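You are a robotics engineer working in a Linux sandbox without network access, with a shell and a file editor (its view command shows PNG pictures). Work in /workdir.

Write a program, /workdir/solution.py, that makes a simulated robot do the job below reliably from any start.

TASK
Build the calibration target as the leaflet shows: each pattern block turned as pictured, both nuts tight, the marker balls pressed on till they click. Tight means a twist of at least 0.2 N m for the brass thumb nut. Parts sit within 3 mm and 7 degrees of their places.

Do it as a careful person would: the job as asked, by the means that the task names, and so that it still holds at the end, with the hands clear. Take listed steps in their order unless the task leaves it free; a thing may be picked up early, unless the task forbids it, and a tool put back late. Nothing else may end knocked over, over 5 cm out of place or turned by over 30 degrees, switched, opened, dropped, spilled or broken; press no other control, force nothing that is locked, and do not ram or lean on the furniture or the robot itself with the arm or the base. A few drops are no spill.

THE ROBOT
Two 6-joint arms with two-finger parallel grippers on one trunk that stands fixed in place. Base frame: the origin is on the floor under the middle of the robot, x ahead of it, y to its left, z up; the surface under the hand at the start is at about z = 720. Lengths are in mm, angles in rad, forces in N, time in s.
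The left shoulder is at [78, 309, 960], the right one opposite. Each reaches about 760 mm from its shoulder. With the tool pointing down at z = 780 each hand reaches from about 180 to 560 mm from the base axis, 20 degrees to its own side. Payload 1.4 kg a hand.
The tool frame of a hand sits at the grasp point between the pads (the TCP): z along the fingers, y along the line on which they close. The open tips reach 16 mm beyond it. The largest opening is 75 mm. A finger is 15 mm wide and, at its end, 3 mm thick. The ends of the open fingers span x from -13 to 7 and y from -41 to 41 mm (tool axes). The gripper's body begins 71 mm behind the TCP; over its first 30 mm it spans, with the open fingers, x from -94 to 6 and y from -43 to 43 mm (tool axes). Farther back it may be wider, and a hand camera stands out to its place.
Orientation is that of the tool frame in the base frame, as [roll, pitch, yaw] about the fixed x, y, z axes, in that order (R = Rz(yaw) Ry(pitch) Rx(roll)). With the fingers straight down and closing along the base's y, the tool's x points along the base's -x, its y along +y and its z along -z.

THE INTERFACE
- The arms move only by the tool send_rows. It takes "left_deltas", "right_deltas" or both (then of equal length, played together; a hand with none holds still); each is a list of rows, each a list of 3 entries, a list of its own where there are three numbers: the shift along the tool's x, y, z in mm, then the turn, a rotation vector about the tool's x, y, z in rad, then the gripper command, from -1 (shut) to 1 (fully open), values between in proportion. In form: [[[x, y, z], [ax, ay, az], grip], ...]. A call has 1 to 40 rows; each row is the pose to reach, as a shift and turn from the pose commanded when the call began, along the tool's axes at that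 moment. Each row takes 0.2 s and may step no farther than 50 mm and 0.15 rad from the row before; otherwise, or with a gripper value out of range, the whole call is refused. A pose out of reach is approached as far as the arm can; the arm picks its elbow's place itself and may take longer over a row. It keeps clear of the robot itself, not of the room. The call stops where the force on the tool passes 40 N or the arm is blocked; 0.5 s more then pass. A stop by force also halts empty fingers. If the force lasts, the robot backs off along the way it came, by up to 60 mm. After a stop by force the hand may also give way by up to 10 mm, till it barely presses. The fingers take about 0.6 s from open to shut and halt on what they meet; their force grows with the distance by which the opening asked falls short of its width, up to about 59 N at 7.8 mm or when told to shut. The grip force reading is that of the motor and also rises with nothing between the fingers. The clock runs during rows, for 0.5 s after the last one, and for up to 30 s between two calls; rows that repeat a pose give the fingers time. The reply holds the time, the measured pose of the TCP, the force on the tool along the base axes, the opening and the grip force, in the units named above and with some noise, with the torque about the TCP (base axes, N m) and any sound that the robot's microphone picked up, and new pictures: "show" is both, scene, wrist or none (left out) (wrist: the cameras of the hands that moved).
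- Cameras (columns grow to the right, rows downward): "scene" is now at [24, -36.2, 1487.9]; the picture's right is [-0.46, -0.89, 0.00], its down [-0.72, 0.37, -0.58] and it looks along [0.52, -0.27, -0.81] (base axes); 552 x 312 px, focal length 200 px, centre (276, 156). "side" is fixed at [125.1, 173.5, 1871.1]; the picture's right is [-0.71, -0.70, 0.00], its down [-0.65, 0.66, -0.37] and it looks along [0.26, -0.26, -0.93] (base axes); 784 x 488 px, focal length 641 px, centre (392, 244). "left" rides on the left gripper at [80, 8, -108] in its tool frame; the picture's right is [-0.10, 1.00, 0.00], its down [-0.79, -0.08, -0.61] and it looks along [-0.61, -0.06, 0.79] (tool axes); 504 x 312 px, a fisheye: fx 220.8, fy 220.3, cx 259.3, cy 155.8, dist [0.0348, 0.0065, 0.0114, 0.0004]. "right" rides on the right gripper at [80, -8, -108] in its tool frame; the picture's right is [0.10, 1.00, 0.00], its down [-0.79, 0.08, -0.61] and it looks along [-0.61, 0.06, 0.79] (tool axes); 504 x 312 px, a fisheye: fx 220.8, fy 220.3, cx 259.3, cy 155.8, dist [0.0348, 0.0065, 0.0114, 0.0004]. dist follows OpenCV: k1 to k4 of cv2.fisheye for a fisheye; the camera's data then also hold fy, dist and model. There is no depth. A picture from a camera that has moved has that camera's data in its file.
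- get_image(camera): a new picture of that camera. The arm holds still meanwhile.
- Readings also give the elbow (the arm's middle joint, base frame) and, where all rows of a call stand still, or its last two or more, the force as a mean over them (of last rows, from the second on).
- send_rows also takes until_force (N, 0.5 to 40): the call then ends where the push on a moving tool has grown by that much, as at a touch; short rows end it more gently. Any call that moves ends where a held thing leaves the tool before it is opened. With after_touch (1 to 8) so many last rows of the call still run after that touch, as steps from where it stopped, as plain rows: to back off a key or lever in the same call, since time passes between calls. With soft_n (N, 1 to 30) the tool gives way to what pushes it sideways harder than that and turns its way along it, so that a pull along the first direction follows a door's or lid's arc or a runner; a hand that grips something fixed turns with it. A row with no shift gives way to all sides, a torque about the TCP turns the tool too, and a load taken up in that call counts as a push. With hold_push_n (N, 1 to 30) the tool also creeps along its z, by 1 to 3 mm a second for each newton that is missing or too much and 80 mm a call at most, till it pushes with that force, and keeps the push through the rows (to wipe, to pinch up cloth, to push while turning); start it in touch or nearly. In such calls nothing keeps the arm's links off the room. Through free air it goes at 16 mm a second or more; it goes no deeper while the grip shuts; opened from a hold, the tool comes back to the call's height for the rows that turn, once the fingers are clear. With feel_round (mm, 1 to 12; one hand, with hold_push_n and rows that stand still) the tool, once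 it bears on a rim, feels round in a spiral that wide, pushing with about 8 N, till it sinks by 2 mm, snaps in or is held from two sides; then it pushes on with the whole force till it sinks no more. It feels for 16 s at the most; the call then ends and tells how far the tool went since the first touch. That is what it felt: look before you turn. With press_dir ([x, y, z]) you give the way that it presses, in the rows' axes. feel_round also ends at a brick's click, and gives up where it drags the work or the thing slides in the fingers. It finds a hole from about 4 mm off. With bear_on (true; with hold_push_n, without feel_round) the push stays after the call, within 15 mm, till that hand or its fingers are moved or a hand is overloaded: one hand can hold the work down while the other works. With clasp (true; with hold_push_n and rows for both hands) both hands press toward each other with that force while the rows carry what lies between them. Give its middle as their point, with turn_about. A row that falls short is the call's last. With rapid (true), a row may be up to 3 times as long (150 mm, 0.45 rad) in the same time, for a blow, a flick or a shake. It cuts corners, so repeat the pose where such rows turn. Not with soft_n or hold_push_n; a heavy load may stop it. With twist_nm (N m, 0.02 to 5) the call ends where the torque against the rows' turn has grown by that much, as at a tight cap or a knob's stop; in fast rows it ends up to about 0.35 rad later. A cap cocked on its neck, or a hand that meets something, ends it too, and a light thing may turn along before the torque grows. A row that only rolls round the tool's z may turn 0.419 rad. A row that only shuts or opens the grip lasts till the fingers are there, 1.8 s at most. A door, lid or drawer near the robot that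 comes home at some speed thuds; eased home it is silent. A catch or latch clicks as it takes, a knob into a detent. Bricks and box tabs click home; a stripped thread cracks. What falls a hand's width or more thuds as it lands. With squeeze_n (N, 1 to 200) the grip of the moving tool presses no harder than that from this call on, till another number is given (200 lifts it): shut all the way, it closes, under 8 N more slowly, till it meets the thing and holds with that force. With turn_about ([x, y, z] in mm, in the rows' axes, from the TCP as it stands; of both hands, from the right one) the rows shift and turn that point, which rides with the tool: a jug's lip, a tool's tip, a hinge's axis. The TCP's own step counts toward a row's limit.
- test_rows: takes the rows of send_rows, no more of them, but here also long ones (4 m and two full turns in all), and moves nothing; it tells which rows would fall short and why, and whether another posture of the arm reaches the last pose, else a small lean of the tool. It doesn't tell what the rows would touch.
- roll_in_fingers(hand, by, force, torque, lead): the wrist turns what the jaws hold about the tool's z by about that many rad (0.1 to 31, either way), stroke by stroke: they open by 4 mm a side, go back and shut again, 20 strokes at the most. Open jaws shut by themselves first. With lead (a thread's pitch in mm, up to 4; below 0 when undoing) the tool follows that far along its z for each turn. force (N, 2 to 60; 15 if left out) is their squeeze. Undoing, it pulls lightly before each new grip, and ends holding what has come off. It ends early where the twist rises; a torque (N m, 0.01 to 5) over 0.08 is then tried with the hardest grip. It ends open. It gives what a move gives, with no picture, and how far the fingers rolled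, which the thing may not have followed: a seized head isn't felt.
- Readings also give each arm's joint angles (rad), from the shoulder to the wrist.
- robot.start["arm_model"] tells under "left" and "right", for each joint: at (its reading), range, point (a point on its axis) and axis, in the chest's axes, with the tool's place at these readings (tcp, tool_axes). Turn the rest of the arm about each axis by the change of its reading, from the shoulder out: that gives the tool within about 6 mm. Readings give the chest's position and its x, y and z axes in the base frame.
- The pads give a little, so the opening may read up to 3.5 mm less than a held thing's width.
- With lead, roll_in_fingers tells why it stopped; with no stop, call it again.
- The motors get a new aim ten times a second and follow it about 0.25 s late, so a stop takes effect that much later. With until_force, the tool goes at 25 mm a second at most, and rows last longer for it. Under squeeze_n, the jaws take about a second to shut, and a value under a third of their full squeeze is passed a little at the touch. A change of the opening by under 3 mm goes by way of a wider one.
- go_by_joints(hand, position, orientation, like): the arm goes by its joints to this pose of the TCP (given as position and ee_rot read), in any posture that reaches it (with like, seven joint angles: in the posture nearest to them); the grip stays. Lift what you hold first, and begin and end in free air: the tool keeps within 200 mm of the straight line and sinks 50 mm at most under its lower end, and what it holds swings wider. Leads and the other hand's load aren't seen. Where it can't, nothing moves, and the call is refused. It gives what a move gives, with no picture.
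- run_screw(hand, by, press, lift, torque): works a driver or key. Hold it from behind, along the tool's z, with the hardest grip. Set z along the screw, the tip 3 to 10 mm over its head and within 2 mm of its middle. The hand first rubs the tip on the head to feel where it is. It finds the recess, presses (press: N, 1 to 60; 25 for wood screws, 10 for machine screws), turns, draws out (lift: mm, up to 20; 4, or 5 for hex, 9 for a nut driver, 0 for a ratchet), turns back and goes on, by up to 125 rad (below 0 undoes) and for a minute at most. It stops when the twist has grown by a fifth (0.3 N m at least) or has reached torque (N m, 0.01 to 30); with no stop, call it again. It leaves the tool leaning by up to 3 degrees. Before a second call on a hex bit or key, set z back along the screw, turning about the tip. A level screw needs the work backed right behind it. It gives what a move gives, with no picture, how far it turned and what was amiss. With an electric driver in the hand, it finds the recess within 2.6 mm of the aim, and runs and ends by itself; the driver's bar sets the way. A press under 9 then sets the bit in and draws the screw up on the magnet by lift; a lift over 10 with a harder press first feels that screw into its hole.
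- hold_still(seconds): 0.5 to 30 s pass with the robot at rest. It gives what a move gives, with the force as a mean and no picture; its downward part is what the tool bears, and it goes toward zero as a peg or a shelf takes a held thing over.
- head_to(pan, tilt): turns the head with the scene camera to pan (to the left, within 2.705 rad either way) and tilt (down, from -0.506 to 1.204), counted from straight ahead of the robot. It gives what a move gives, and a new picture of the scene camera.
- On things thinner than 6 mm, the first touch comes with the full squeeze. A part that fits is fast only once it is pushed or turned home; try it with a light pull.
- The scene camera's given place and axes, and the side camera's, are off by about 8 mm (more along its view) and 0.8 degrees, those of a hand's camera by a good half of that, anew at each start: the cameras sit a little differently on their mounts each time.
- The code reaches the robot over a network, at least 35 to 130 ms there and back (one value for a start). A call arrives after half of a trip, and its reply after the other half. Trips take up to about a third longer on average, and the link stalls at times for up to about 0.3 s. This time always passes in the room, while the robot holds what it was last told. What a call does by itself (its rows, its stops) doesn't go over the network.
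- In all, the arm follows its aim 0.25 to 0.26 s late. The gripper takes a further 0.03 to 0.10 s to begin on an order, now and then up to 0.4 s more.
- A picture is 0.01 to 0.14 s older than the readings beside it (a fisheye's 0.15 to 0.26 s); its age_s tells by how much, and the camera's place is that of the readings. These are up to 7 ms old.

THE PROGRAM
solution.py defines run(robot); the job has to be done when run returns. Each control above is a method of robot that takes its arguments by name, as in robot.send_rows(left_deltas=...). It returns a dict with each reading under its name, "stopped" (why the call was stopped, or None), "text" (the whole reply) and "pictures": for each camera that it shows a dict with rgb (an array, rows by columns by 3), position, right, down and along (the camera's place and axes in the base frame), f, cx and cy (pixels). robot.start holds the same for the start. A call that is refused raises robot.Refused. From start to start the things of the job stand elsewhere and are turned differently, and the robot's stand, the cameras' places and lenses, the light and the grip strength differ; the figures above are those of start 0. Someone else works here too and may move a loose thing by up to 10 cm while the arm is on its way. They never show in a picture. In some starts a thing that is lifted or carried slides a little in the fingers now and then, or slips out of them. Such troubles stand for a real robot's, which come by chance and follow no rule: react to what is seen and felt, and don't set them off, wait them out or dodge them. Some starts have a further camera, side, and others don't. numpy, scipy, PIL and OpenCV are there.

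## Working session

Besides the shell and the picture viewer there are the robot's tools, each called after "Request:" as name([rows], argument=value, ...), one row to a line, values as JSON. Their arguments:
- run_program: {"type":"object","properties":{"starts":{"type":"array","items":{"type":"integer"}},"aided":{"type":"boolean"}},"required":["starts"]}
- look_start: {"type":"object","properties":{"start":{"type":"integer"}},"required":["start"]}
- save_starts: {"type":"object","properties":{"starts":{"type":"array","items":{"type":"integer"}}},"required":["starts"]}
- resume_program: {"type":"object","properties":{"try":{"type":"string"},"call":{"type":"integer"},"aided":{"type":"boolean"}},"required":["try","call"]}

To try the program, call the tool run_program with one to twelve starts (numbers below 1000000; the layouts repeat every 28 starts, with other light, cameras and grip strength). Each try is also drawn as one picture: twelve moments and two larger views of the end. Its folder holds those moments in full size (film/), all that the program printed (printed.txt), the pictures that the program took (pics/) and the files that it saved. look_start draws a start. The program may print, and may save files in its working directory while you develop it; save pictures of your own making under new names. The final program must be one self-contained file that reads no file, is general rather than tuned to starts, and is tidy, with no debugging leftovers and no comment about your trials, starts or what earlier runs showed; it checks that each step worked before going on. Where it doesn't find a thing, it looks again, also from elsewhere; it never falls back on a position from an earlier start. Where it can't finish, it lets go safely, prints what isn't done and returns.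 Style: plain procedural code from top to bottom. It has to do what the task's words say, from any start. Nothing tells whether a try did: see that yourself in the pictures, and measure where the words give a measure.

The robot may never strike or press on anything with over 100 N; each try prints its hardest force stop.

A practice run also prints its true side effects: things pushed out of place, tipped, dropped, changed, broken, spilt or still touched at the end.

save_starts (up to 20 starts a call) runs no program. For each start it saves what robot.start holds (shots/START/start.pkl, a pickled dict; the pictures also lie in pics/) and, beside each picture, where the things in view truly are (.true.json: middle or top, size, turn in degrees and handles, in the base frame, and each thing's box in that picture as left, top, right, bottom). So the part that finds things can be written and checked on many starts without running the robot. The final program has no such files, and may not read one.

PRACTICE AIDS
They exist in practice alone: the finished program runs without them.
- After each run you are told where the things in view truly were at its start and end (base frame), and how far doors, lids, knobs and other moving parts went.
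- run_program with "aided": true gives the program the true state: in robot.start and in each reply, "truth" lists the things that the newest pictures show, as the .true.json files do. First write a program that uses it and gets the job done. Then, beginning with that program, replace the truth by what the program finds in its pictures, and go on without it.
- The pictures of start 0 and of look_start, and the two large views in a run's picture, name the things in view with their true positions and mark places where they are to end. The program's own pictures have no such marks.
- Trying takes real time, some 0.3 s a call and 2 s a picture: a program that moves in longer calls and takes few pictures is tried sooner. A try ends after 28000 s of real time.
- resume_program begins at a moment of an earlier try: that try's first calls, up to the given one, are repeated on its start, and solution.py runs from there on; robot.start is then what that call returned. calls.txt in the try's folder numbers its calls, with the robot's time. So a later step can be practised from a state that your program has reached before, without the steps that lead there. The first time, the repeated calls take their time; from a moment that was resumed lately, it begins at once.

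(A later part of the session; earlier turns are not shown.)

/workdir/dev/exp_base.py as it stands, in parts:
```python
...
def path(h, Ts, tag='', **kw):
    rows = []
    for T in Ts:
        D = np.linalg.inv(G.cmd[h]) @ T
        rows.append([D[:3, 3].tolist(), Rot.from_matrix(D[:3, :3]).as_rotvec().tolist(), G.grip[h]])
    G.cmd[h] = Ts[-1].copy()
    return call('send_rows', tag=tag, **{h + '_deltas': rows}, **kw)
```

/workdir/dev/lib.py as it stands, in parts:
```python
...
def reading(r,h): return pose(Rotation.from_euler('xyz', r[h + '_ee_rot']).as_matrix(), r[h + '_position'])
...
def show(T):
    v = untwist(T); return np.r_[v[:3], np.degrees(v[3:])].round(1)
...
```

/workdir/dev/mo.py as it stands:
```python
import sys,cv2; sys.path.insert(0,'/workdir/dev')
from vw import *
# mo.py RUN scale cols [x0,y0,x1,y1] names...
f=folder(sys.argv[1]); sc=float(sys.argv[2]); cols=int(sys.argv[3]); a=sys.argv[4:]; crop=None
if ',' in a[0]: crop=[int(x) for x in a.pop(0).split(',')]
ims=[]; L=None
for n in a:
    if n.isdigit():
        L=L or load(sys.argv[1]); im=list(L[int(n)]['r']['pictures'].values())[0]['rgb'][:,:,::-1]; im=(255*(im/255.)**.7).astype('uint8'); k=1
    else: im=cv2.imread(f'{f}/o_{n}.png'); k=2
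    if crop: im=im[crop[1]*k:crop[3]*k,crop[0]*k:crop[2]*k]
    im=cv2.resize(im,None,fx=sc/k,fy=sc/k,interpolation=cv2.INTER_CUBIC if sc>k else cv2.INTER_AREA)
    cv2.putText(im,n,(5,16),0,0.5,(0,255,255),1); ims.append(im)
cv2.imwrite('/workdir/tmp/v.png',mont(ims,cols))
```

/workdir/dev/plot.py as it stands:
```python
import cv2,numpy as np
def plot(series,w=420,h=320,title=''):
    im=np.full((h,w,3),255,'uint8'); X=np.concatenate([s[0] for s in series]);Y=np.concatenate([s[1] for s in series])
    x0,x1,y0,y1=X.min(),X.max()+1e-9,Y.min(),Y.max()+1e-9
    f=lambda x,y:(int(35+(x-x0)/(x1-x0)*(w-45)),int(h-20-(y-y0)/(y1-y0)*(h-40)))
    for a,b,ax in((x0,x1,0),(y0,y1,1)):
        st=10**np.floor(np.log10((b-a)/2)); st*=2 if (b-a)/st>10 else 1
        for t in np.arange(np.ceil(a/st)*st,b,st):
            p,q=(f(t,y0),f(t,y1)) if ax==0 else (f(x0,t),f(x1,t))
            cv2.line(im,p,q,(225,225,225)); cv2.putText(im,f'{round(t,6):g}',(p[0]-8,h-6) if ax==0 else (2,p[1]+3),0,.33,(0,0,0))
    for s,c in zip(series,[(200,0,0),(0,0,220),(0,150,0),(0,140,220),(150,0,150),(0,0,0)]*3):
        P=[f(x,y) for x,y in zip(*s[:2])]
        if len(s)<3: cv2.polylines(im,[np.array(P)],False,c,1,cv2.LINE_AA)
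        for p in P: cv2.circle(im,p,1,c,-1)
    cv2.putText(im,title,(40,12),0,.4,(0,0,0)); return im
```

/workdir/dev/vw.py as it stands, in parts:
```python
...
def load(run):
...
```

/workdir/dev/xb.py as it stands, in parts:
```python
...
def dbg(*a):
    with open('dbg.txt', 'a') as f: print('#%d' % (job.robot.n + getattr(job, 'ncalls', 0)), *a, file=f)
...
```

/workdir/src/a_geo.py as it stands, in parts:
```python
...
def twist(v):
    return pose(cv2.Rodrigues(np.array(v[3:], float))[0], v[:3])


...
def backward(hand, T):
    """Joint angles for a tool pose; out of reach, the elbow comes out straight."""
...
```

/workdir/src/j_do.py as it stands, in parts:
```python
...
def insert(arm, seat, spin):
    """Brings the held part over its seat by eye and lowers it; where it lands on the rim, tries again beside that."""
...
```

```bash
cd /workdir; cat > dev/d.sh <<'E'
#!/bin/bash
# d.sh RUN_START from to [all]
f=$(python3 -c "import sys;sys.path.insert(0,'/workdir/dev');import glob;a='$1'.split('_');print(glob.glob(f'/workdir/runs/{int(a[0]):03d}_*start{a[1]}')[0])")/dbg.txt
awk -v a=$2 -v b=$3 '{n=substr($1,2)+0; if(n>=a&&n<=b)print}' $f | { if [ -z "$4" ]; then grep -v '^#[0-9]*     '; else cat; fi; } | sed 's/  */ /g; s/\[ /[/g' | cut -c1-190
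E
chmod +x dev/d.sh; dev/d.sh 24_24 148 176 a; grep -E 'stroke|MOVE (nut|block)|sits' runs/024_start24/dbg.txt | sed 's/  */ /g' | cut -c1-120 | head -60
```

```text
#149 plate 0.00/0 [584.1 51.7 720. 0. 0. 0.1]
#149 level 0.90/72 [0. -0.5 -0.7 0. 0. -0. ]
#149 PULL [584.1 53.8 720. 0. 0. 0.4] [385. 60. 720. 0. 0. -0.3]
#152 plate 1.00/940 [583.4 51.2 719.6 0.2 0.2 -0. ]
#154 plate 0.98/977 [583. 50.1 719.8 0. 0.1 -0.1]
#156 plate 0.97/892 [583.5 50.2 719.5 0.1 0.2 0. ]
#158 rib 12.6 [-0.5 0.4 1.1 -0.3 -0.4 -0. ]
#160 !! left hand out of reach, approached as far as the arm can: row 2 (row 2: the arm would meet the robot's body; short by 3.0 mm and 0.0 rad)
#164 plate 0.99/508 [410.5 59.7 720.5 0.1 0.4 2.4]
#164 PULL [410.6 59.7 720. 0. 0. 2.4] [385. 60. 720. 0. 0. -0.3]
#166 rack 0.94/384 [418.7 387.7 719.7 0.2 0.4 3.9]
#166 plate 0.98/440 [411.1 60.4 720.4 -0. 0.1 2.3]
#168 rack 0.97/354 [417.7 387.9 719.7 0.1 0.4 3.9]
#168 plate 0.98/142 [410.8 60.4 720.4 0.1 -0.1 2.3]
#170 rack 0.96/299 [418.1 387.3 719.4 0. 0.1 4. ]
#170 plate 0.00/0 [410.9 60.3 720. 0. 0. 2.3]
#173 rib 0.0 [35.1 4.8 2.3 -1.4 7.9 0.2]
#173 SETBACK the grip missed the plate's rib
#174 PULL [410.9 60.3 720. 0. 0. 2.3] [385. 60. 720. 0. 0. -0.3]
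#176 plate 0.97/448 [411.8 60. 720. -0.1 0.2 2.1]
#237 MOVE nut brass left 0.19 tilt 17 [ 307.9 -139.4 -0. ] -> [398.9 147.3 748. ] clock 511.6 cpu 37
#273 MOVE nut brass left 0.2 tilt 17 [ 303.9 -147.3 0. ] -> [398.9 147.3 748. ] clock 576.8 cpu 38
#302 sits [-0.2 -0.2 -2.4 0.2 -0.2 0. ]
#302 MOVE nut brass left 0.14 tilt 9 [399.1 146.7 31. ] -> [398.9 147.3 748. ] clock 621.3 cpu 41
#304 MOVE nut brass left 0.14 tilt 9 [399.1 146.7 31. ] -> [398.9 147.3 748. ] clock 624.9 cpu 41
#306 MOVE nut brass left 0.14 tilt 9 [399.1 146.7 31. ] -> [398.9 147.3 748. ] clock 627.3 cpu 42
#310 MOVE nut brass left 0.14 tilt 9 [399.1 146.7 31. ] -> [398.9 147.3 748. ] clock 632.9 cpu 42
#316 MOVE nut brass left 0.14 tilt 9 [399.1 146.7 31. ] -> [398.9 147.3 748. ] clock 641.7 cpu 43
#320 MOVE nut brass right 0.33 tilt 26 [ 605.7 -320.7 0. ] -> [402.4 -28.7 747.1] clock 648.6 cpu 44
#347 sits [-0. -0.1 -3.3 0.3 -0.4 0. ]
#347 MOVE nut brass right 0.17 tilt 17 [401.5 -29.2 31. ] -> [402.4 -28.7 747.1] clock 690.1 cpu 46
#349 MOVE nut brass right 0.17 tilt 17 [401.5 -29.2 31. ] -> [402.4 -28.7 747.1] clock 693.7 cpu 46
#351 MOVE nut brass right 0.17 tilt 17 [401.5 -29.2 31. ] -> [402.4 -28.7 747.1] clock 696.3 cpu 47
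#353 MOVE nut brass right 0.17 tilt 17 [401.5 -29.2 31. ] -> [402.4 -28.7 747.1] clock 698.6 cpu 47
#355 MOVE nut brass right 0.17 tilt 17 [401.5 -29.2 31. ] -> [402.4 -28.7 747.1] clock 701.1 cpu 47
#357 MOVE nut brass right 0.17 tilt 17 [401.5 -29.2 31. ] -> [402.4 -28.7 747.1] clock 703.6 cpu 48
#359 MOVE nut brass right 0.17 tilt 17 [401.5 -29.2 31. ] -> [402.4 -28.7 747.1] clock 705.9 cpu 48
#361 MOVE block green right 0.43 tilt 26 [ 539.6 -280. -60.3] -> [348.8 150.3 733.9] clock 708.3 cpu 48
#387 sits [-0.2 0. 0.7 0. -1.5 0.3]
#387 MOVE block green left 0.18 tilt 9 [351. 152.6 1.2] -> [348.8 150.3 733.9] clock 751.6 cpu 53
#390 MOVE block green left 0.18 tilt 9 [351. 152.6 1.2] -> [348.8 150.3 733.9] clock 762.5 cpu 54
#392 MOVE block green left 0.18 tilt 9 [351. 152.6 1.2] -> [348.8 150.3 733.9] clock 764.8 cpu 54
#394 MOVE block green left 0.18 tilt 9 [351. 152.6 1.2] -> [348.8 150.3 733.9] clock 767.2 cpu 54
#396 MOVE block green left 0.18 tilt 9 [351. 152.6 1.2] -> [348.8 150.3 733.9] clock 769.5 cpu 54
#398 MOVE block green left 0.18 tilt 9 [351. 152.6 1.2] -> [348.8 150.3 733.9] clock 771.9 cpu 55
#400 MOVE block green left 0.18 tilt 9 [351. 152.6 1.2] -> [348.8 150.3 733.9] clock 774.2 cpu 55
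#402 MOVE block white right 0.38 tilt 17 [ 415.1 -115.3 -156.2] -> [349.8 104.3 733.7] clock 776.7 cpu 55
#405 MOVE block white right 0.34 tilt 17 [ 424.3 -131. -136.8] -> [349.8 104.3 733.7] clock 787.4 cpu 56
#436 sits [ 1.5 0.4 4.3 -2.6 4.3 1.5]
#436 MOVE block white left 0.25 tilt 8 [350.6 107.3 1.2] -> [349.8 104.3 733.7] clock 839.7 cpu 66
#465 sits [ 1. -0.2 0.5 1.5 5.1 -0.9]
#465 MOVE block white left 0.25 tilt 8 [352.2 102.3 1.2] -> [349.8 104.3 733.7] clock 889.1 cpu 74
#475 MOVE block white left 0.25 tilt 8 [352.2 102.3 1.2] -> [349.8 104.3 733.7] clock 903.8 cpu 77
#503 sits [ 1.3 0.5 -0.2 -2.6 6.8 -4. ]
#503 MOVE block white left 0.3 tilt 1 [352.8 101.3 1. ] -> [349.8 104.3 733.7] clock 947.5 cpu 87
#505 MOVE block white left 0.3 tilt 1 [352.8 101.3 1. ] -> [349.8 104.3 733.7] clock 954.5 cpu 88
#507 MOVE block white left 0.3 tilt 1 [352.8 101.3 1. ] -> [349.8 104.3 733.7] clock 957.4 cpu 89
#509 MOVE block orange right 0.62 tilt 9 [ 334.4 -244.8 114.4] -> [350.7 58.4 733.4] clock 960.5 cpu 89
#539 sits [ 0.4 0.9 4.9 -2.5 0.9 -0.9]
#539 MOVE block orange left 0.24 tilt 7 [351.9 61.1 1.4] -> [350.7 58.4 733.4] clock 1013.9 cpu 96
#568 sits [ 0. -0. 0.6 0.2 0.7 -0.4]
#568 MOVE block purple right 0.55 tilt 26 [ 614.3 -233.6 -131.6] -> [351.6 12.4 733.2] clock 1065.4 cpu 107
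#597 MOVE block purple right 0.51 tilt 26 [ 609.8 -239.1 -131.6] -> [351.6 12.4 733.2] clock 1128.4 cpu 111
#627 MOVE block purple right 0.5 tilt 26 [ 609.4 -239.1 -131.3] -> [351.6 12.4 733.2] clock 1189.1 cpu 114
#657 MOVE block purple right 0.51 tilt 26 [ 609.4 -239. -131.7] -> [351.6 12.4 733.2] clock 1250.1 cpu 117
#687 MOVE block purple right 0.51 tilt 26 [ 609.3 -239.2 -132.3] -> [351.6 12.4 733.2] clock 1310.7 cpu 121
#717 MOVE block purple right 0.5 tilt 26 [ 609.5 -239.4 -131.4] -> [351.6 12.4 733.2] clock 1370.5 cpu 123
#749 MOVE block purple right 0.5 tilt 26 [ 609.3 -239. -131.5] -> [351.6 12.4 733.2] clock 1431.5 cpu 126
#779 MOVE block purple right 0.49 tilt 26 [ 607.5 -240.5 -131.5] -> [351.6 12.4 733.2] clock 1491.8 cpu 130
#787 MOVE block yellow right 0.23 tilt 17 [ 522.4 -206. 7.4] -> [352.6 -33.6 732.9] clock 1505.6 cpu 131
```

```bash
cd /workdir; cat > tmp/a.py <<'E'
exec(open('dev/lib.py').read())
L=load('24_24'); h='left'; C=reading(L[0]['r'],h)
for i,e in enumerate(L[:190]):
    rows=e['kw'].get(h+'_deltas')
    if rows:
        C=C@twist(rows[-1][0]+rows[-1][1])
        if i>150: print(i,len(rows),show(reading(e['r'],h))[:3],((backward(h,C)-backward(h,reading(e['r'],h)))*1e3).round(),e['r'][h+'_wrist_force'])
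print(L[160]['r']['text'][:600])
E
python3 tmp/a.py | sed 's/  */ /g'; python3 dev/mo.py 24_24 1 3 164 166 168 170 387 436 539 572 596; dev/d.sh 24_24 568 575 a
```

```text
151 21 [527.9 71.1 806.9] [-4. 6. 4. -8. 6. 7.] [-3.5, 2.9, -0.8]
153 11 [528.6 67.1 778.7] [ -3. 14. 7. -11. 7. 3.] [-0.7, 0.9, 1.5]
155 10 [528.8 65.4 756. ] [ -1. 6. 20. -19. 6. 1.] [0.1, 0.3, 0.8]
157 5 [529.6 66.1 753.1] [ -0. 5. 17. -11. 10. 3.] [2.1, -1.0, 2.0]
158 1 [530.3 67.8 753.3] [ -0. 6. 15. -10. -2. -0.] [3.4, -2.3, 2.0]
159 40 [360.9 70.2 751.5] [ -38. 20. 51. 259. -120. -22.] [13.1, -0.6, 1.7]
160 12 [353.7 70.5 751.5] [-39. -44. 71. -7. 10. 14.] [12.9, -0.7, 0.7]
161 1 [356.2 71.4 751.3] [-14. -25. 52. -62. 19. 8.] [3.6, 0.9, 7.1]
162 1 [349.5 75.8 750.9] [-16. -25. 53. -96. 29. 18.] [4.4, 1.4, 8.2]
163 12 [306.6 97.5 806.6] [ -21. -171. 105. -255. 100. 55.] [-0.1, 0.3, -2.1]
165 14 [305.2 93.9 786.6] [ -16. -146. 92. -265. 121. 53.] [1.3, -0.5, -0.7]
167 30 [295.3 98.1 757.2] [ -8. -114. 55. -267. 125. 46.] [0.1, -0.8, -1.1]
169 31 [280.4 103.1 737.7] [ 1. -96. 28. -290. 136. 38.] [1.3, -0.7, 0.6]
171 40 [319.9 88.7 739.6] [ 6. -138. 31. -409. 177. 19.] [-6.2, 0.1, -2.0]
172 4 [320.2 88.6 739.9] [ 6. -138. 30. -414. 179. 18.] [-4.4, -0.1, -2.4]
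173 1 [322.6 76.7 741. ] [ 17. -136. 32. -383. 202. 8.] [-5.7, -2.3, -2.9]
174 1 [323. 80.4 741.4] [ 12. -135. 34. -395. 193. 9.] [-4.4, -2.6, -1.5]
175 24 [301.2 48.7 781.2] [ -8. -114. 66. -237. 149. 46.] [-0.5, -0.4, 0.8]
177 30 [294.1 51.2 749. ] [ 2. -119. 35. -225. 147. 34.] [1.9, -1.8, -1.7]
179 31 [258.6 69.6 738.4] [ 16. -96. 3. -346. 201. 38.] [-2.3, 1.0, 4.5]
181 40 [299. 55.5 738.8] [ 22. -123. 4. -473. 243. 24.] [-10.3, 3.1, 3.1]
182 17 [288. 60.2 740.7] [ 31. -143. -1. -603. 309. 29.] [-0.7, -0.3, 0.7]
183 1 [296.8 55.4 739.1] [ 32. -141. -1. -564. 290. 25.] [-0.8, 0.8, 0.5]
184 1 [297.3 55.5 739.2] [ 30. -141. -0. -564. 292. 28.] [-0.8, 0.2, -0.2]
185 26 [365.3 69.6 812.2] [ -25. -170. 205. -739. 265. -0.] [-0.2, 0.3, 1.2]
187 13 [369.9 73. 776. ] [ -4. -141. 112. -687. 233. -13.] [-2.0, 1.3, 1.6]
189 10 [373.6 71.7 759.3] [ 6. -106. 52. -653. 221. -12.] [-0.2, 0.1, 3.6]
clock: 297.5
left_position: [353.7, 70.5, 751.5]
left_ee_rot: [-3.105, 0.325, -3.1]
left_wrist_force: [12.9, -0.7, 0.7]
left_torque: [-0.07, -0.26, 0.23]
left_finger_gap: 12.9
left_grasp_force: 49.8
left_joint angles: [0.67, 0.595, 0.0, 2.035, 0.237, 1.752, 0.682]
left_elbow: [192.1, 196.0, 1179.0]
left hand out of reach, approached as far as the arm can: row 2 (row 2: the arm would meet the robot's body; short by 3.0 mm and 0.0 rad)
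right_position: [324.9, -325.6, 949.0]
right_ee_rot: [-3.089, 0.129, -2.95]
right_wrist_force: [0.3, -0.3, -0.8]
right_torque: [0.01, -0.02, -0.01]
right_finger_g
#568 plate 0.10/68 [410. 51.5 719.9 -0. -0. -4.6]
#568 block 0.83/111 [0. -0. 0.6 0.2 0.7 -0.4]
#568 sits [0. -0. 0.6 0.2 0.7 -0.4]
#568 MOVE block purple right 0.55 tilt 26 [614.3 -233.6 -131.6] -> [351.6 12.4 733.2] clock 1065.4 cpu 107
#571 block 0.91/129 [4. -3.3 -2.1 -0. -0.1 0.3]
#571 block 0.71/99 [0.2 0. -0. -0. 0. -0.2]
#571 block 0.73/101 [-0. -0. -0. 0. 0. -0.]
#571 block 0.72/100 [-0.1 0. -0. 0. -0. -0. ]
#573 block 0.88/143 [0.9 1.2 -1.3 -0. -0. 0.1]
#573 block 0.66/107 [0.2 -0.1 -0. 0. 0. -0.2]
#573 block 0.69/113 [-0. -0.1 -0. 0. -0. 0. ]
#573 block 0.66/108 [-0.2 0.1 0. -0. -0. -0.1]
#575 block 0.49/91 [0.7 0.2 -2.5 -0. -0. -0.3]
#575 block 0.49/91 [-0.2 4.3 -2.3 -0. -0. -3. ]
#575 search block purple [] []
#575 SETBACK the purple block has movedTraceback (most recent call last):
  File "/workdir/dev/mo.py", line 9, in <module>
    L=L or load(sys.argv[1]); im=list(L[int(n)]['r']['pictures'].values())[0]['rgb'][:,:,::-1]; im=(255*(im/255.)**.7).astype('uint8'); k=1
                                 ~~~~~~~~~~~~~~~~~~~~~~~~~~~~~~~~~~~~~~~~~^^^
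IndexError: list index out of range
```

View /workdir/tmp/v.png

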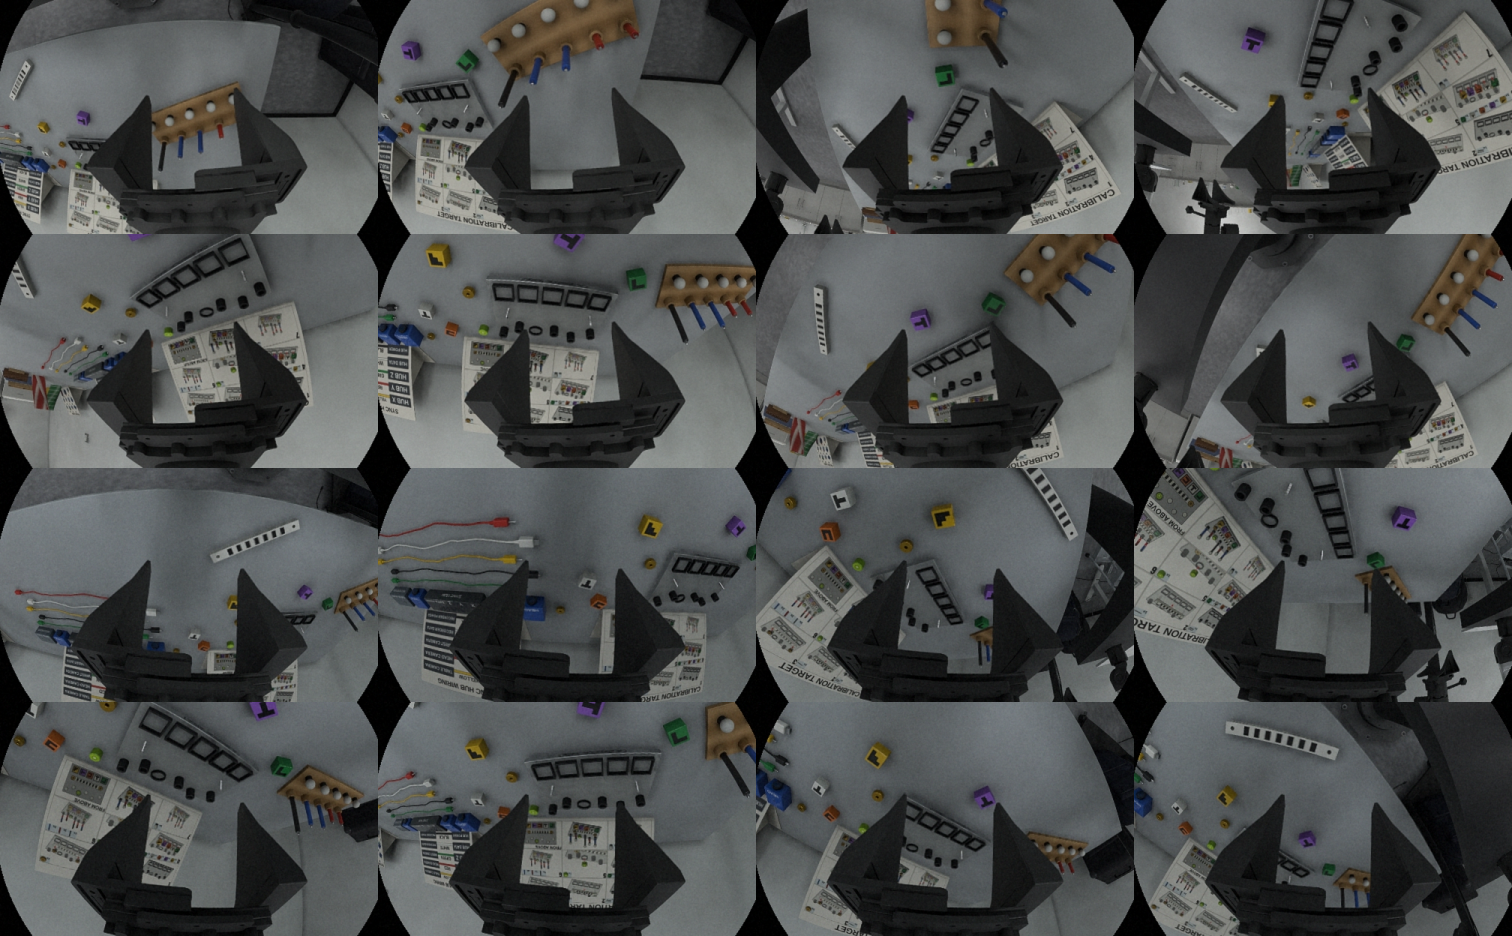

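```bash
cd /workdir && ls && wc -l src/*.py dev/*.py && cat mk.sh && cat src/a_geo.py src/b_shapes.py src/c_kit.py
```

```text
dev
mk.sh
pics
runs
shots
solution.py
src
start0
tmp
   150 src/a_geo.py
   121 src/b_shapes.py
    87 src/c_kit.py
   149 src/d_vis.py
   119 src/e_arm.py
   110 src/f_see.py
   104 src/g_find.py
   262 src/h_plan.py
    82 src/i_survey.py
   325 src/j_do.py
    93 dev/ba.py
    49 dev/baf.py
    35 dev/dry.py
    23 dev/e1.py
    49 dev/exp_base.py
    67 dev/kin.py
    17 dev/kin0.py
    17 dev/lay.py
    49 dev/lib.py
    48 dev/m0.py
    14 dev/mo.py
    15 dev/plot.py
    24 dev/t.py
     6 dev/t2.py
    12 dev/t3.py
    17 dev/t4.py
   219 dev/vis.py
    29 dev/vw.py
    22 dev/x1.py
    17 dev/x10.py
    17 dev/x11.py
    18 dev/x12.py
    13 dev/x13.py
    10 dev/x2.py
    16 dev/x3.py
    16 dev/x4.py
    11 dev/x5.py
     8 dev/x6.py
    11 dev/x7.py
    16 dev/x8.py
    22 dev/x9.py
    30 dev/xb.py
    57 dev/xb_old.py
   124 dev/xs.py
  2700 total
#!/bin/bash
cat /workdir/src/[a-z]_*.py /workdir/dev/xb.py "$@" > /workdir/solution.py
"""Builds the calibration target with two soft arms, guided by the cameras on their hands.

Lengths are in mm and angles in rad. A pose is a 4 x 4 matrix in the base frame; a thing's
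frame lies in the middle of its underside.
"""
from itertools import combinations, product
from types import SimpleNamespace as Record

import cv2
import numpy as np
from scipy.linalg import block_diag
from scipy.optimize import linear_sum_assignment
from scipy.spatial import ConvexHull
from scipy.spatial.transform import Rotation

TABLE = 720.0
SIDE = {"left": 1.0, "right": -1.0}
X, Y, Z = np.eye(3)
job = Record()


class Setback(Exception):
    """A step didn't work and has to be begun again."""


# ---------------------------------------------------------------- poses

def rx(a):
    c, s = np.cos(a), np.sin(a)
    return np.array([[1, 0, 0], [0, c, -s], [0, s, c]])


def ry(a):
    c, s = np.cos(a), np.sin(a)
    return np.array([[c, 0, s], [0, 1, 0], [-s, 0, c]])


def rz(a):
    c, s = np.cos(a), np.sin(a)
    return np.array([[c, -s, 0], [s, c, 0], [0, 0, 1]])


def pose(R, p=(0, 0, 0)):
    T = np.eye(4)
    T[:3, :3] = R
    T[:3, 3] = p
    return T


def shift(p):
    return pose(np.eye(3), p)


def on_table(x, y, yaw):
    return pose(rz(yaw), [x, y, TABLE])


def inv(T):
    return pose(T[:3, :3].T, -T[:3, :3].T @ T[:3, 3])


def apply(T, P):
    return np.asarray(P, float) @ T[:3, :3].T + T[:3, 3]


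def twist(v):
    return pose(cv2.Rodrigues(np.array(v[3:], float))[0], v[:3])


def untwist(T):
    return np.r_[T[:3, 3], Rotation.from_matrix(T[:3, :3]).as_rotvec()]


def yaw_of(T):
    return np.arctan2(T[1, 0] - T[0, 1], T[0, 0] + T[1, 1])


def settled(T):
    return on_table(*T[:2, 3], yaw_of(T))


def lean_of(T):
    return np.arccos(np.clip(T[2, 2], -1, 1))


def wrap(a):
    return (a + np.pi) % (2 * np.pi) - np.pi


def norm(v):
    return np.linalg.norm(v, axis=-1)


def slopes(f, x, step=1e-4):
    """Jacobian of f at x."""
    base = f(x)
    return np.array([(f(x + step * e) - base) / step for e in np.eye(len(x))]).T


# ---------------------------------------------------------------- the arms' geometry

UPPER_ARM, FOREARM, WRIST = 264.0, np.hypot(245.0, 60.0), 74.0
FOREARM_BEND = np.arctan2(60.0, 245.0)
WRIST_TO_TOOL = np.array([44.0, 0, 166.3])
JOINT_LOW = np.array([-2.55, -1.536, 0.24, -1.536, -1.536, -2.059])
JOINT_HIGH = np.array([2.55, 2.059, 3.054, 1.536, 1.536, 2.059])
DOWN = np.diag([-1.0, 1.0, -1.0])


def shoulder(hand):
    return np.array([60.0, 300 * SIDE[hand], 960.0])


def forward(hand, q):
    pitch, fore = q[1] + q[2] + q[3], q[1] + q[2] - FOREARM_BEND
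    out = 20 + UPPER_ARM * np.sin(q[1]) + FOREARM * np.sin(fore) + WRIST * np.sin(pitch)
    up = UPPER_ARM * np.cos(q[1]) + FOREARM * np.cos(fore) + WRIST * np.cos(pitch)
    R = rz(q[0]) @ ry(pitch - np.pi) @ rx(q[4]) @ rz(q[5]) @ DOWN
    return pose(R, shoulder(hand) + rz(q[0]) @ [out, 0, up] + R @ WRIST_TO_TOOL)


def backward(hand, T):
    """Joint angles for a tool pose; out of reach, the elbow comes out straight."""
    R = T[:3, :3]
    w = T[:3, 3] - R @ WRIST_TO_TOOL - shoulder(hand)
    swing = np.arctan2(w[1], w[0])
    M = rz(-swing) @ R @ DOWN
    lean = np.arctan2(M[0, 2], M[2, 2])
    out, up = np.hypot(w[0], w[1]) - 20 + WRIST * np.sin(lean), w[2] + WRIST * np.cos(lean)
    bend = np.arccos(np.clip((out ** 2 + up ** 2 - UPPER_ARM ** 2 - FOREARM ** 2) / (2 * UPPER_ARM * FOREARM), -1, 1))
    upper = np.arctan2(out, up) - np.arctan2(FOREARM * np.sin(bend), UPPER_ARM + FOREARM * np.cos(bend))
    elbow = bend + FOREARM_BEND
    return np.array([swing, upper, elbow, lean + np.pi - upper - elbow,
                     -np.arcsin(np.clip(M[1, 2], -1, 1)), np.arctan2(M[1, 0], M[1, 1])])


def room_to_move(q):
    """How far (rad) a posture is from the joints' ends and from a straight elbow."""
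    return min((q - JOINT_LOW).min(), (JOINT_HIGH - q).min(), (q[2] - FOREARM_BEND) / 4)


def tool_pose(p, heading, tilt):
    """The tool at p, its fingers tilted from straight down toward the heading."""
    return pose(rz(heading) @ ry(-tilt) @ DOWN, p)


def bearing(hand, p):
    return np.arctan2(p[1] - shoulder(hand)[1], p[0] - shoulder(hand)[0])


# ---------------------------------------------------------------- shapes

COLOURS = {
    "table": (125, 128, 130), "plate": (125, 128, 130), "black": (28, 28, 30), "steel": (190, 190, 195),
    "white": (190, 192, 192), "green": (25, 110, 60), "orange": (185, 90, 30), "purple": (115, 70, 165),
    "yellow": (175, 145, 25), "brass": (140, 105, 30), "lime": (125, 165, 35), "wood": (150, 110, 65),
    "red": (140, 30, 30), "blue": (30, 65, 145), "pearl": (175, 177, 177),
}
NAMES = list(COLOURS)
PALETTE = np.array(list(COLOURS.values()), float)
DRUM = np.array([rz(k * np.pi / 6) @ [1, 0, z] for k in range(12) for z in (-1, 1)]) / 2


def shape(kind, colour, centre, corners, **more):
    return Record(kind=kind, colour=NAMES.index(colour), centre=np.array(centre, float), corners=corners,
                  half=corners.max(0), radius=norm(corners).max(), **more)


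def solid(colour, corners):
    """The convex body with these corners."""
    corners = np.array(corners, float)
    centre = (corners.min(0) + corners.max(0)) / 2
    corners -= centre
    planes = np.unique(ConvexHull(corners).equations.round(7), axis=0)
    touch = (np.abs(corners @ planes[:, :3].T + planes[:, 3]) < 1e-3).astype(int)
    lines = corners[np.argwhere(np.triu(touch @ touch.T >= 2, 1))]
    if np.ptp(corners[:, 2]) < 1:
        lines = lines[lines[:, :, 2].min(1) > 0]
    return shape("solid", colour, centre, corners, planes=planes, lines=lines)


def box(colour, x, y, low, high, length, width):
    return solid(colour, list(product((x - length / 2, x + length / 2), (y - width / 2, y + width / 2), (low, high))))


def tube(colour, x, y, low, high, outer, inner=0.0):
    return shape("tube", colour, (x, y, (low + high) / 2), DRUM * [outer, outer, high - low], bore=inner / 2)


def sphere(colour, x, y, z, diameter):
    return shape("sphere", colour, (x, y, z), DRUM * diameter)


def corners_of(shapes):
    return np.concatenate([part.centre + part.corners for part in shapes])


def moved_shapes(shapes, by):
    return [Record(**{**vars(part), "centre": part.centre + by}) for part in shapes]


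def hit(part, eye, d):
    """Distance along each ray to a shape; inf for a miss."""
    o, h = eye - part.centre, part.half
    if part.kind == "sphere":
        b = d @ o
        q = b * b - o @ o + h[0] ** 2
        return np.where((q > 0) & (b < 0), -b - np.sqrt(np.abs(q)), np.inf)
    if part.kind == "solid":
        rate = d @ part.planes[:, :3].T + 1e-12
        t = -(part.planes[:, :3] @ o + part.planes[:, 3]) / rate
        near, far = np.where(rate < 0, t, -np.inf).max(1), np.where(rate > 0, t, np.inf).min(1)
        return np.where((near < far) & (near > 0), near, np.inf)
    flat, rise = d[:, 0] ** 2 + d[:, 1] ** 2 + 1e-12, d[:, 2] + 1e-12
    middle = -(d[:, :2] @ o[:2]) / flat
    q = middle ** 2 - (o[:2] @ o[:2] - h[0] ** 2) / flat
    near = np.maximum(middle - np.sqrt(np.abs(q)), -o[2] / rise - h[2] / np.abs(rise))
    far = np.minimum(middle + np.sqrt(np.abs(q)), -o[2] / rise + h[2] / np.abs(rise))
    bore = np.sqrt(np.maximum(q - (h[0] ** 2 - part.bore ** 2) / flat, 0))
    near = np.where(np.abs(near - middle) < bore, middle + bore, near)
    return np.where((q > 0) & (near < far) & (near > 0), near, np.inf)


def cast(camera, bodies, d):
    """Distance, colour and body that each of a camera's rays meets first. Bodies are pairs of pose and shapes."""
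    depth, colour, owner = np.full(len(d), np.inf), np.zeros(len(d), int), np.full(len(d), -1)
    for n, (T, shapes) in enumerate(bodies):
        local = inv(T) @ camera
        eye, ways = local[:3, 3], d @ local[:3, :3].T
        for part in shapes:
            to = part.centre - eye
            clear = to @ to - part.radius ** 2
            near = np.flatnonzero(ways @ to > np.sqrt(clear)) if clear > 0 else np.arange(len(d))
            if len(near):
                t = hit(part, eye, ways[near])
                first = t < depth[near]
                depth[near[first]], colour[near[first]], owner[near[first]] = t[first], part.colour, n
    return depth, colour, owner


def shape_edges(part, eye, focal):
    """Points about two pixels apart along a shape's edges and outlines, with their tangents."""
    o, h = eye - part.centre, part.half
    step = 2.0 * norm(o) / focal
    lines, circles = [], []
    if part.kind == "solid":
        lines = part.lines
    elif part.kind == "tube":
        circles = [(Z * z, X, Y, r) for z in (-h[2], h[2]) for r in (h[0], part.bore) if r > 0]
        spread = np.arccos(min(1.0, h[0] / max(np.hypot(o[0], o[1]), 1e-6)))
        rims = [rz(np.arctan2(o[1], o[0]) + s * spread) @ X * h[0] for s in (-1, 1)]
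        lines = [(p - Z * h[2], p + Z * h[2]) for p in rims]
    else:
        u = np.cross(o, [0.01, 0.02, 1.0])
        v = np.cross(o, u)
        share = h[0] ** 2 / (o @ o)
        circles = [(o * share, u / norm(u), v / norm(v), h[0] * np.sqrt(max(1 - share, 0)))]
    points, tangents = [], []
    for a, b in lines:
        length = np.sqrt((b - a) @ (b - a))
        n = int(length / step)
        points.append((a + b) / 2 + (np.arange(n) - (n - 1) / 2)[:, None] * (b - a) * (step / length))
        tangents.append(np.ones((n, 1)) * (b - a) / length)
    for middle, u, v, r in circles:
        n = max(8, int(2 * np.pi * r / step))
        a = np.arange(n)[:, None] * (2 * np.pi / n)
        points.append(middle + r * (np.cos(a) * u + np.sin(a) * v))
        tangents.append(np.cos(a) * v - np.sin(a) * u)
    return part.centre + np.concatenate(points), np.concatenate(tangents)


# ---------------------------------------------------------------- the kit, as the leaflet shows it

DECK = 14.0
PATTERNS = {"green": "111100100", "white": "010010111", "orange": "111100111",
            "purple": "001111001", "yellow": "001011111"}
POCKETS = [(-58.0, 92.0 - 46 * k) for k in range(5)]
SOCKETS = [("blue", 44.0, 104.0), ("red", 66.0, 60.0), ("black", 46.0, 16.0),
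           ("red", 42.0, -66.0), ("blue", 66.0, -106.0)]
RING = (62.0, -28.0)
STUDS = [(-8.0, 88.0), (-8.0, -88.0)]
STUD_TOP = 40.0
SHAFT = {"black": 105.0, "blue": 80.0, "red": 55.0}
PIN = 7.0
RACK_PITCH, RACK_ROW, RACK_TOP = 53.0, 32.0, 10.0

# width: across the grip; sides: ways to grip it, seen from above; alike: turns in which it looks the same;
# rim: how far above its seat it enters; rest: how far above its seat it comes to rest by itself.
KINDS = {
    "bar": Record(width=22.0, sides=2, alike=2, rim=26.0, rest=0.0),
    "nut": Record(width=24.5, sides=24, alike=24, rim=12.0, rest=5.5),
    "block": Record(width=31.5, sides=4, alike=1, rim=8.0, rest=0.0),
    "level": Record(width=25.5, sides=24, alike=24, rim=6.0, rest=0.0),
    "post": Record(width=12.0, sides=24, alike=24, rim=21.0, rest=0.0),
    "ball": Record(width=21.0, sides=24, alike=24, rim=7.0, rest=0.0),
}


def leaflet_steps():
    """Every part's seat on the plate, in the leaflet's order; short posts come before tall ones."""
    sockets = sorted(SOCKETS, key=lambda socket: (SHAFT[socket[0]], socket[2]))
    seats = [("bar", "white", STUDS[0][0], 0, 0)] + [("nut", "brass", x, y, 14) for x, y in STUDS]
    seats += [("block", colour, x, y, 0) for colour, (x, y) in zip(PATTERNS, POCKETS)] + [("level", "lime", *RING, 0)]
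    seats += [("post", colour, x, y, 0) for colour, x, y in sockets]
    seats += [("ball", "pearl", x, y, SHAFT[colour]) for colour, x, y in sockets]
    return [Record(kind=kind, colour=colour, on=job.plate, local=shift([x, y, DECK + z]), part=None)
            for kind, colour, x, y, z in seats]


def plate_shapes():
    shapes = [box("plate", 0, 0, 0, DECK, 170, 250), tube("black", *RING, DECK, DECK + 6, 34, 27.3)]
    for (x, y), s in product(POCKETS, (-18, 18)):
        shapes += [box("black", x + s, y, DECK, DECK + 8, 3, 39), box("black", x, y + s, DECK, DECK + 8, 33, 3)]
    shapes += [tube("black", x, y, DECK, DECK + 21, 21, 12.8) for _, x, y in SOCKETS]
    return shapes + [tube("plate", x, y, DECK, STUD_TOP, 6) for x, y in STUDS]


def rack_shapes():
    holders = [tube("wood", RACK_ROW, k * RACK_PITCH, RACK_TOP, RACK_TOP + 17, 23) for k in range(-2, 3)]
    return [box("wood", 0, 0, 0, RACK_TOP, 114, 260)] + holders


def part_shapes(kind, colour):
    if kind == "bar":
        stripes = [box("black", 0, 20 * k, 14, 14.2, 16, 10) for k in range(-3, 4)]
        holes = [tube("black", 0, y, 14, 14.02, 7.4) for _, y in STUDS]
        return [box(colour, 0, 0, 0, 14, 22, 204)] + stripes + holes
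    if kind == "block":
        cells = [box("black", (1 - k // 3) * 7.8, (1 - k % 3) * 7.8, 24, 24.2, 7.81, 7.81)
                 for k in range(9) if PATTERNS[colour][k] == "1"]
        return [box(colour, 0, 0, 0, 24, 31.4, 31.4)] + cells
    if kind == "nut":
        return [tube(colour, 0, 0, 4.7, 15, 24.5, 6), tube(colour, 0, 0, 0, 4.7, 14, 6)]
    if kind == "level":
        return [tube(colour, 0, 0, 0, 18, 25)]
    if kind == "post":
        return [tube(colour, 0, 0, 0, SHAFT[colour], 12), tube("plate", 0, 0, SHAFT[colour], SHAFT[colour] + PIN, 4.5)]
    return [sphere(colour, 0, 0, 18, 22), tube("black", 0, 0, 0, 10.5, 16)]


def finger_shapes(side):
    """One finger, in the tool's axes from the middle of its pad."""
    tip = [(-7.2, 0, 14.7), (-7.2, 2.6, 14.7), (4.7, 0, 17.5), (6, 0, 16.7), (6, 2.6, 16.7)]
    knuckle = [(6, 0, -10.6), (6, 7.5, -10.6), (-28.7, 0.8, -10.6), (-28.7, 7.5, -10.6)]
    root = [(6, 25.9, -55.5), (6, 2.5, -68), (6, 26, -68), (-77, 2.5, -68), (-77, 26, -68)]
    return [solid("black", np.array(corners) * [1, side, 1]) for corners in (tip + knuckle, knuckle + root)]


FINGERS = {side: finger_shapes(side) for side in (-1, 1)}
LEAFLET = [box("white", 250 + high / 4, 0, 0, high, 280, 420) for high in range(40, 321, 40)]
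HAND = [box("black", -44, 0, -200, -71, 100, 86), box("black", 40, 0, -140, -112, 80, 24),
        box("black", 86, 0, -130, -99, 30, 40)]


def finger_bodies(T, gap):
    return [(T @ shift(Y * side * gap / 2), shapes) for side, shapes in FINGERS.items()]
```

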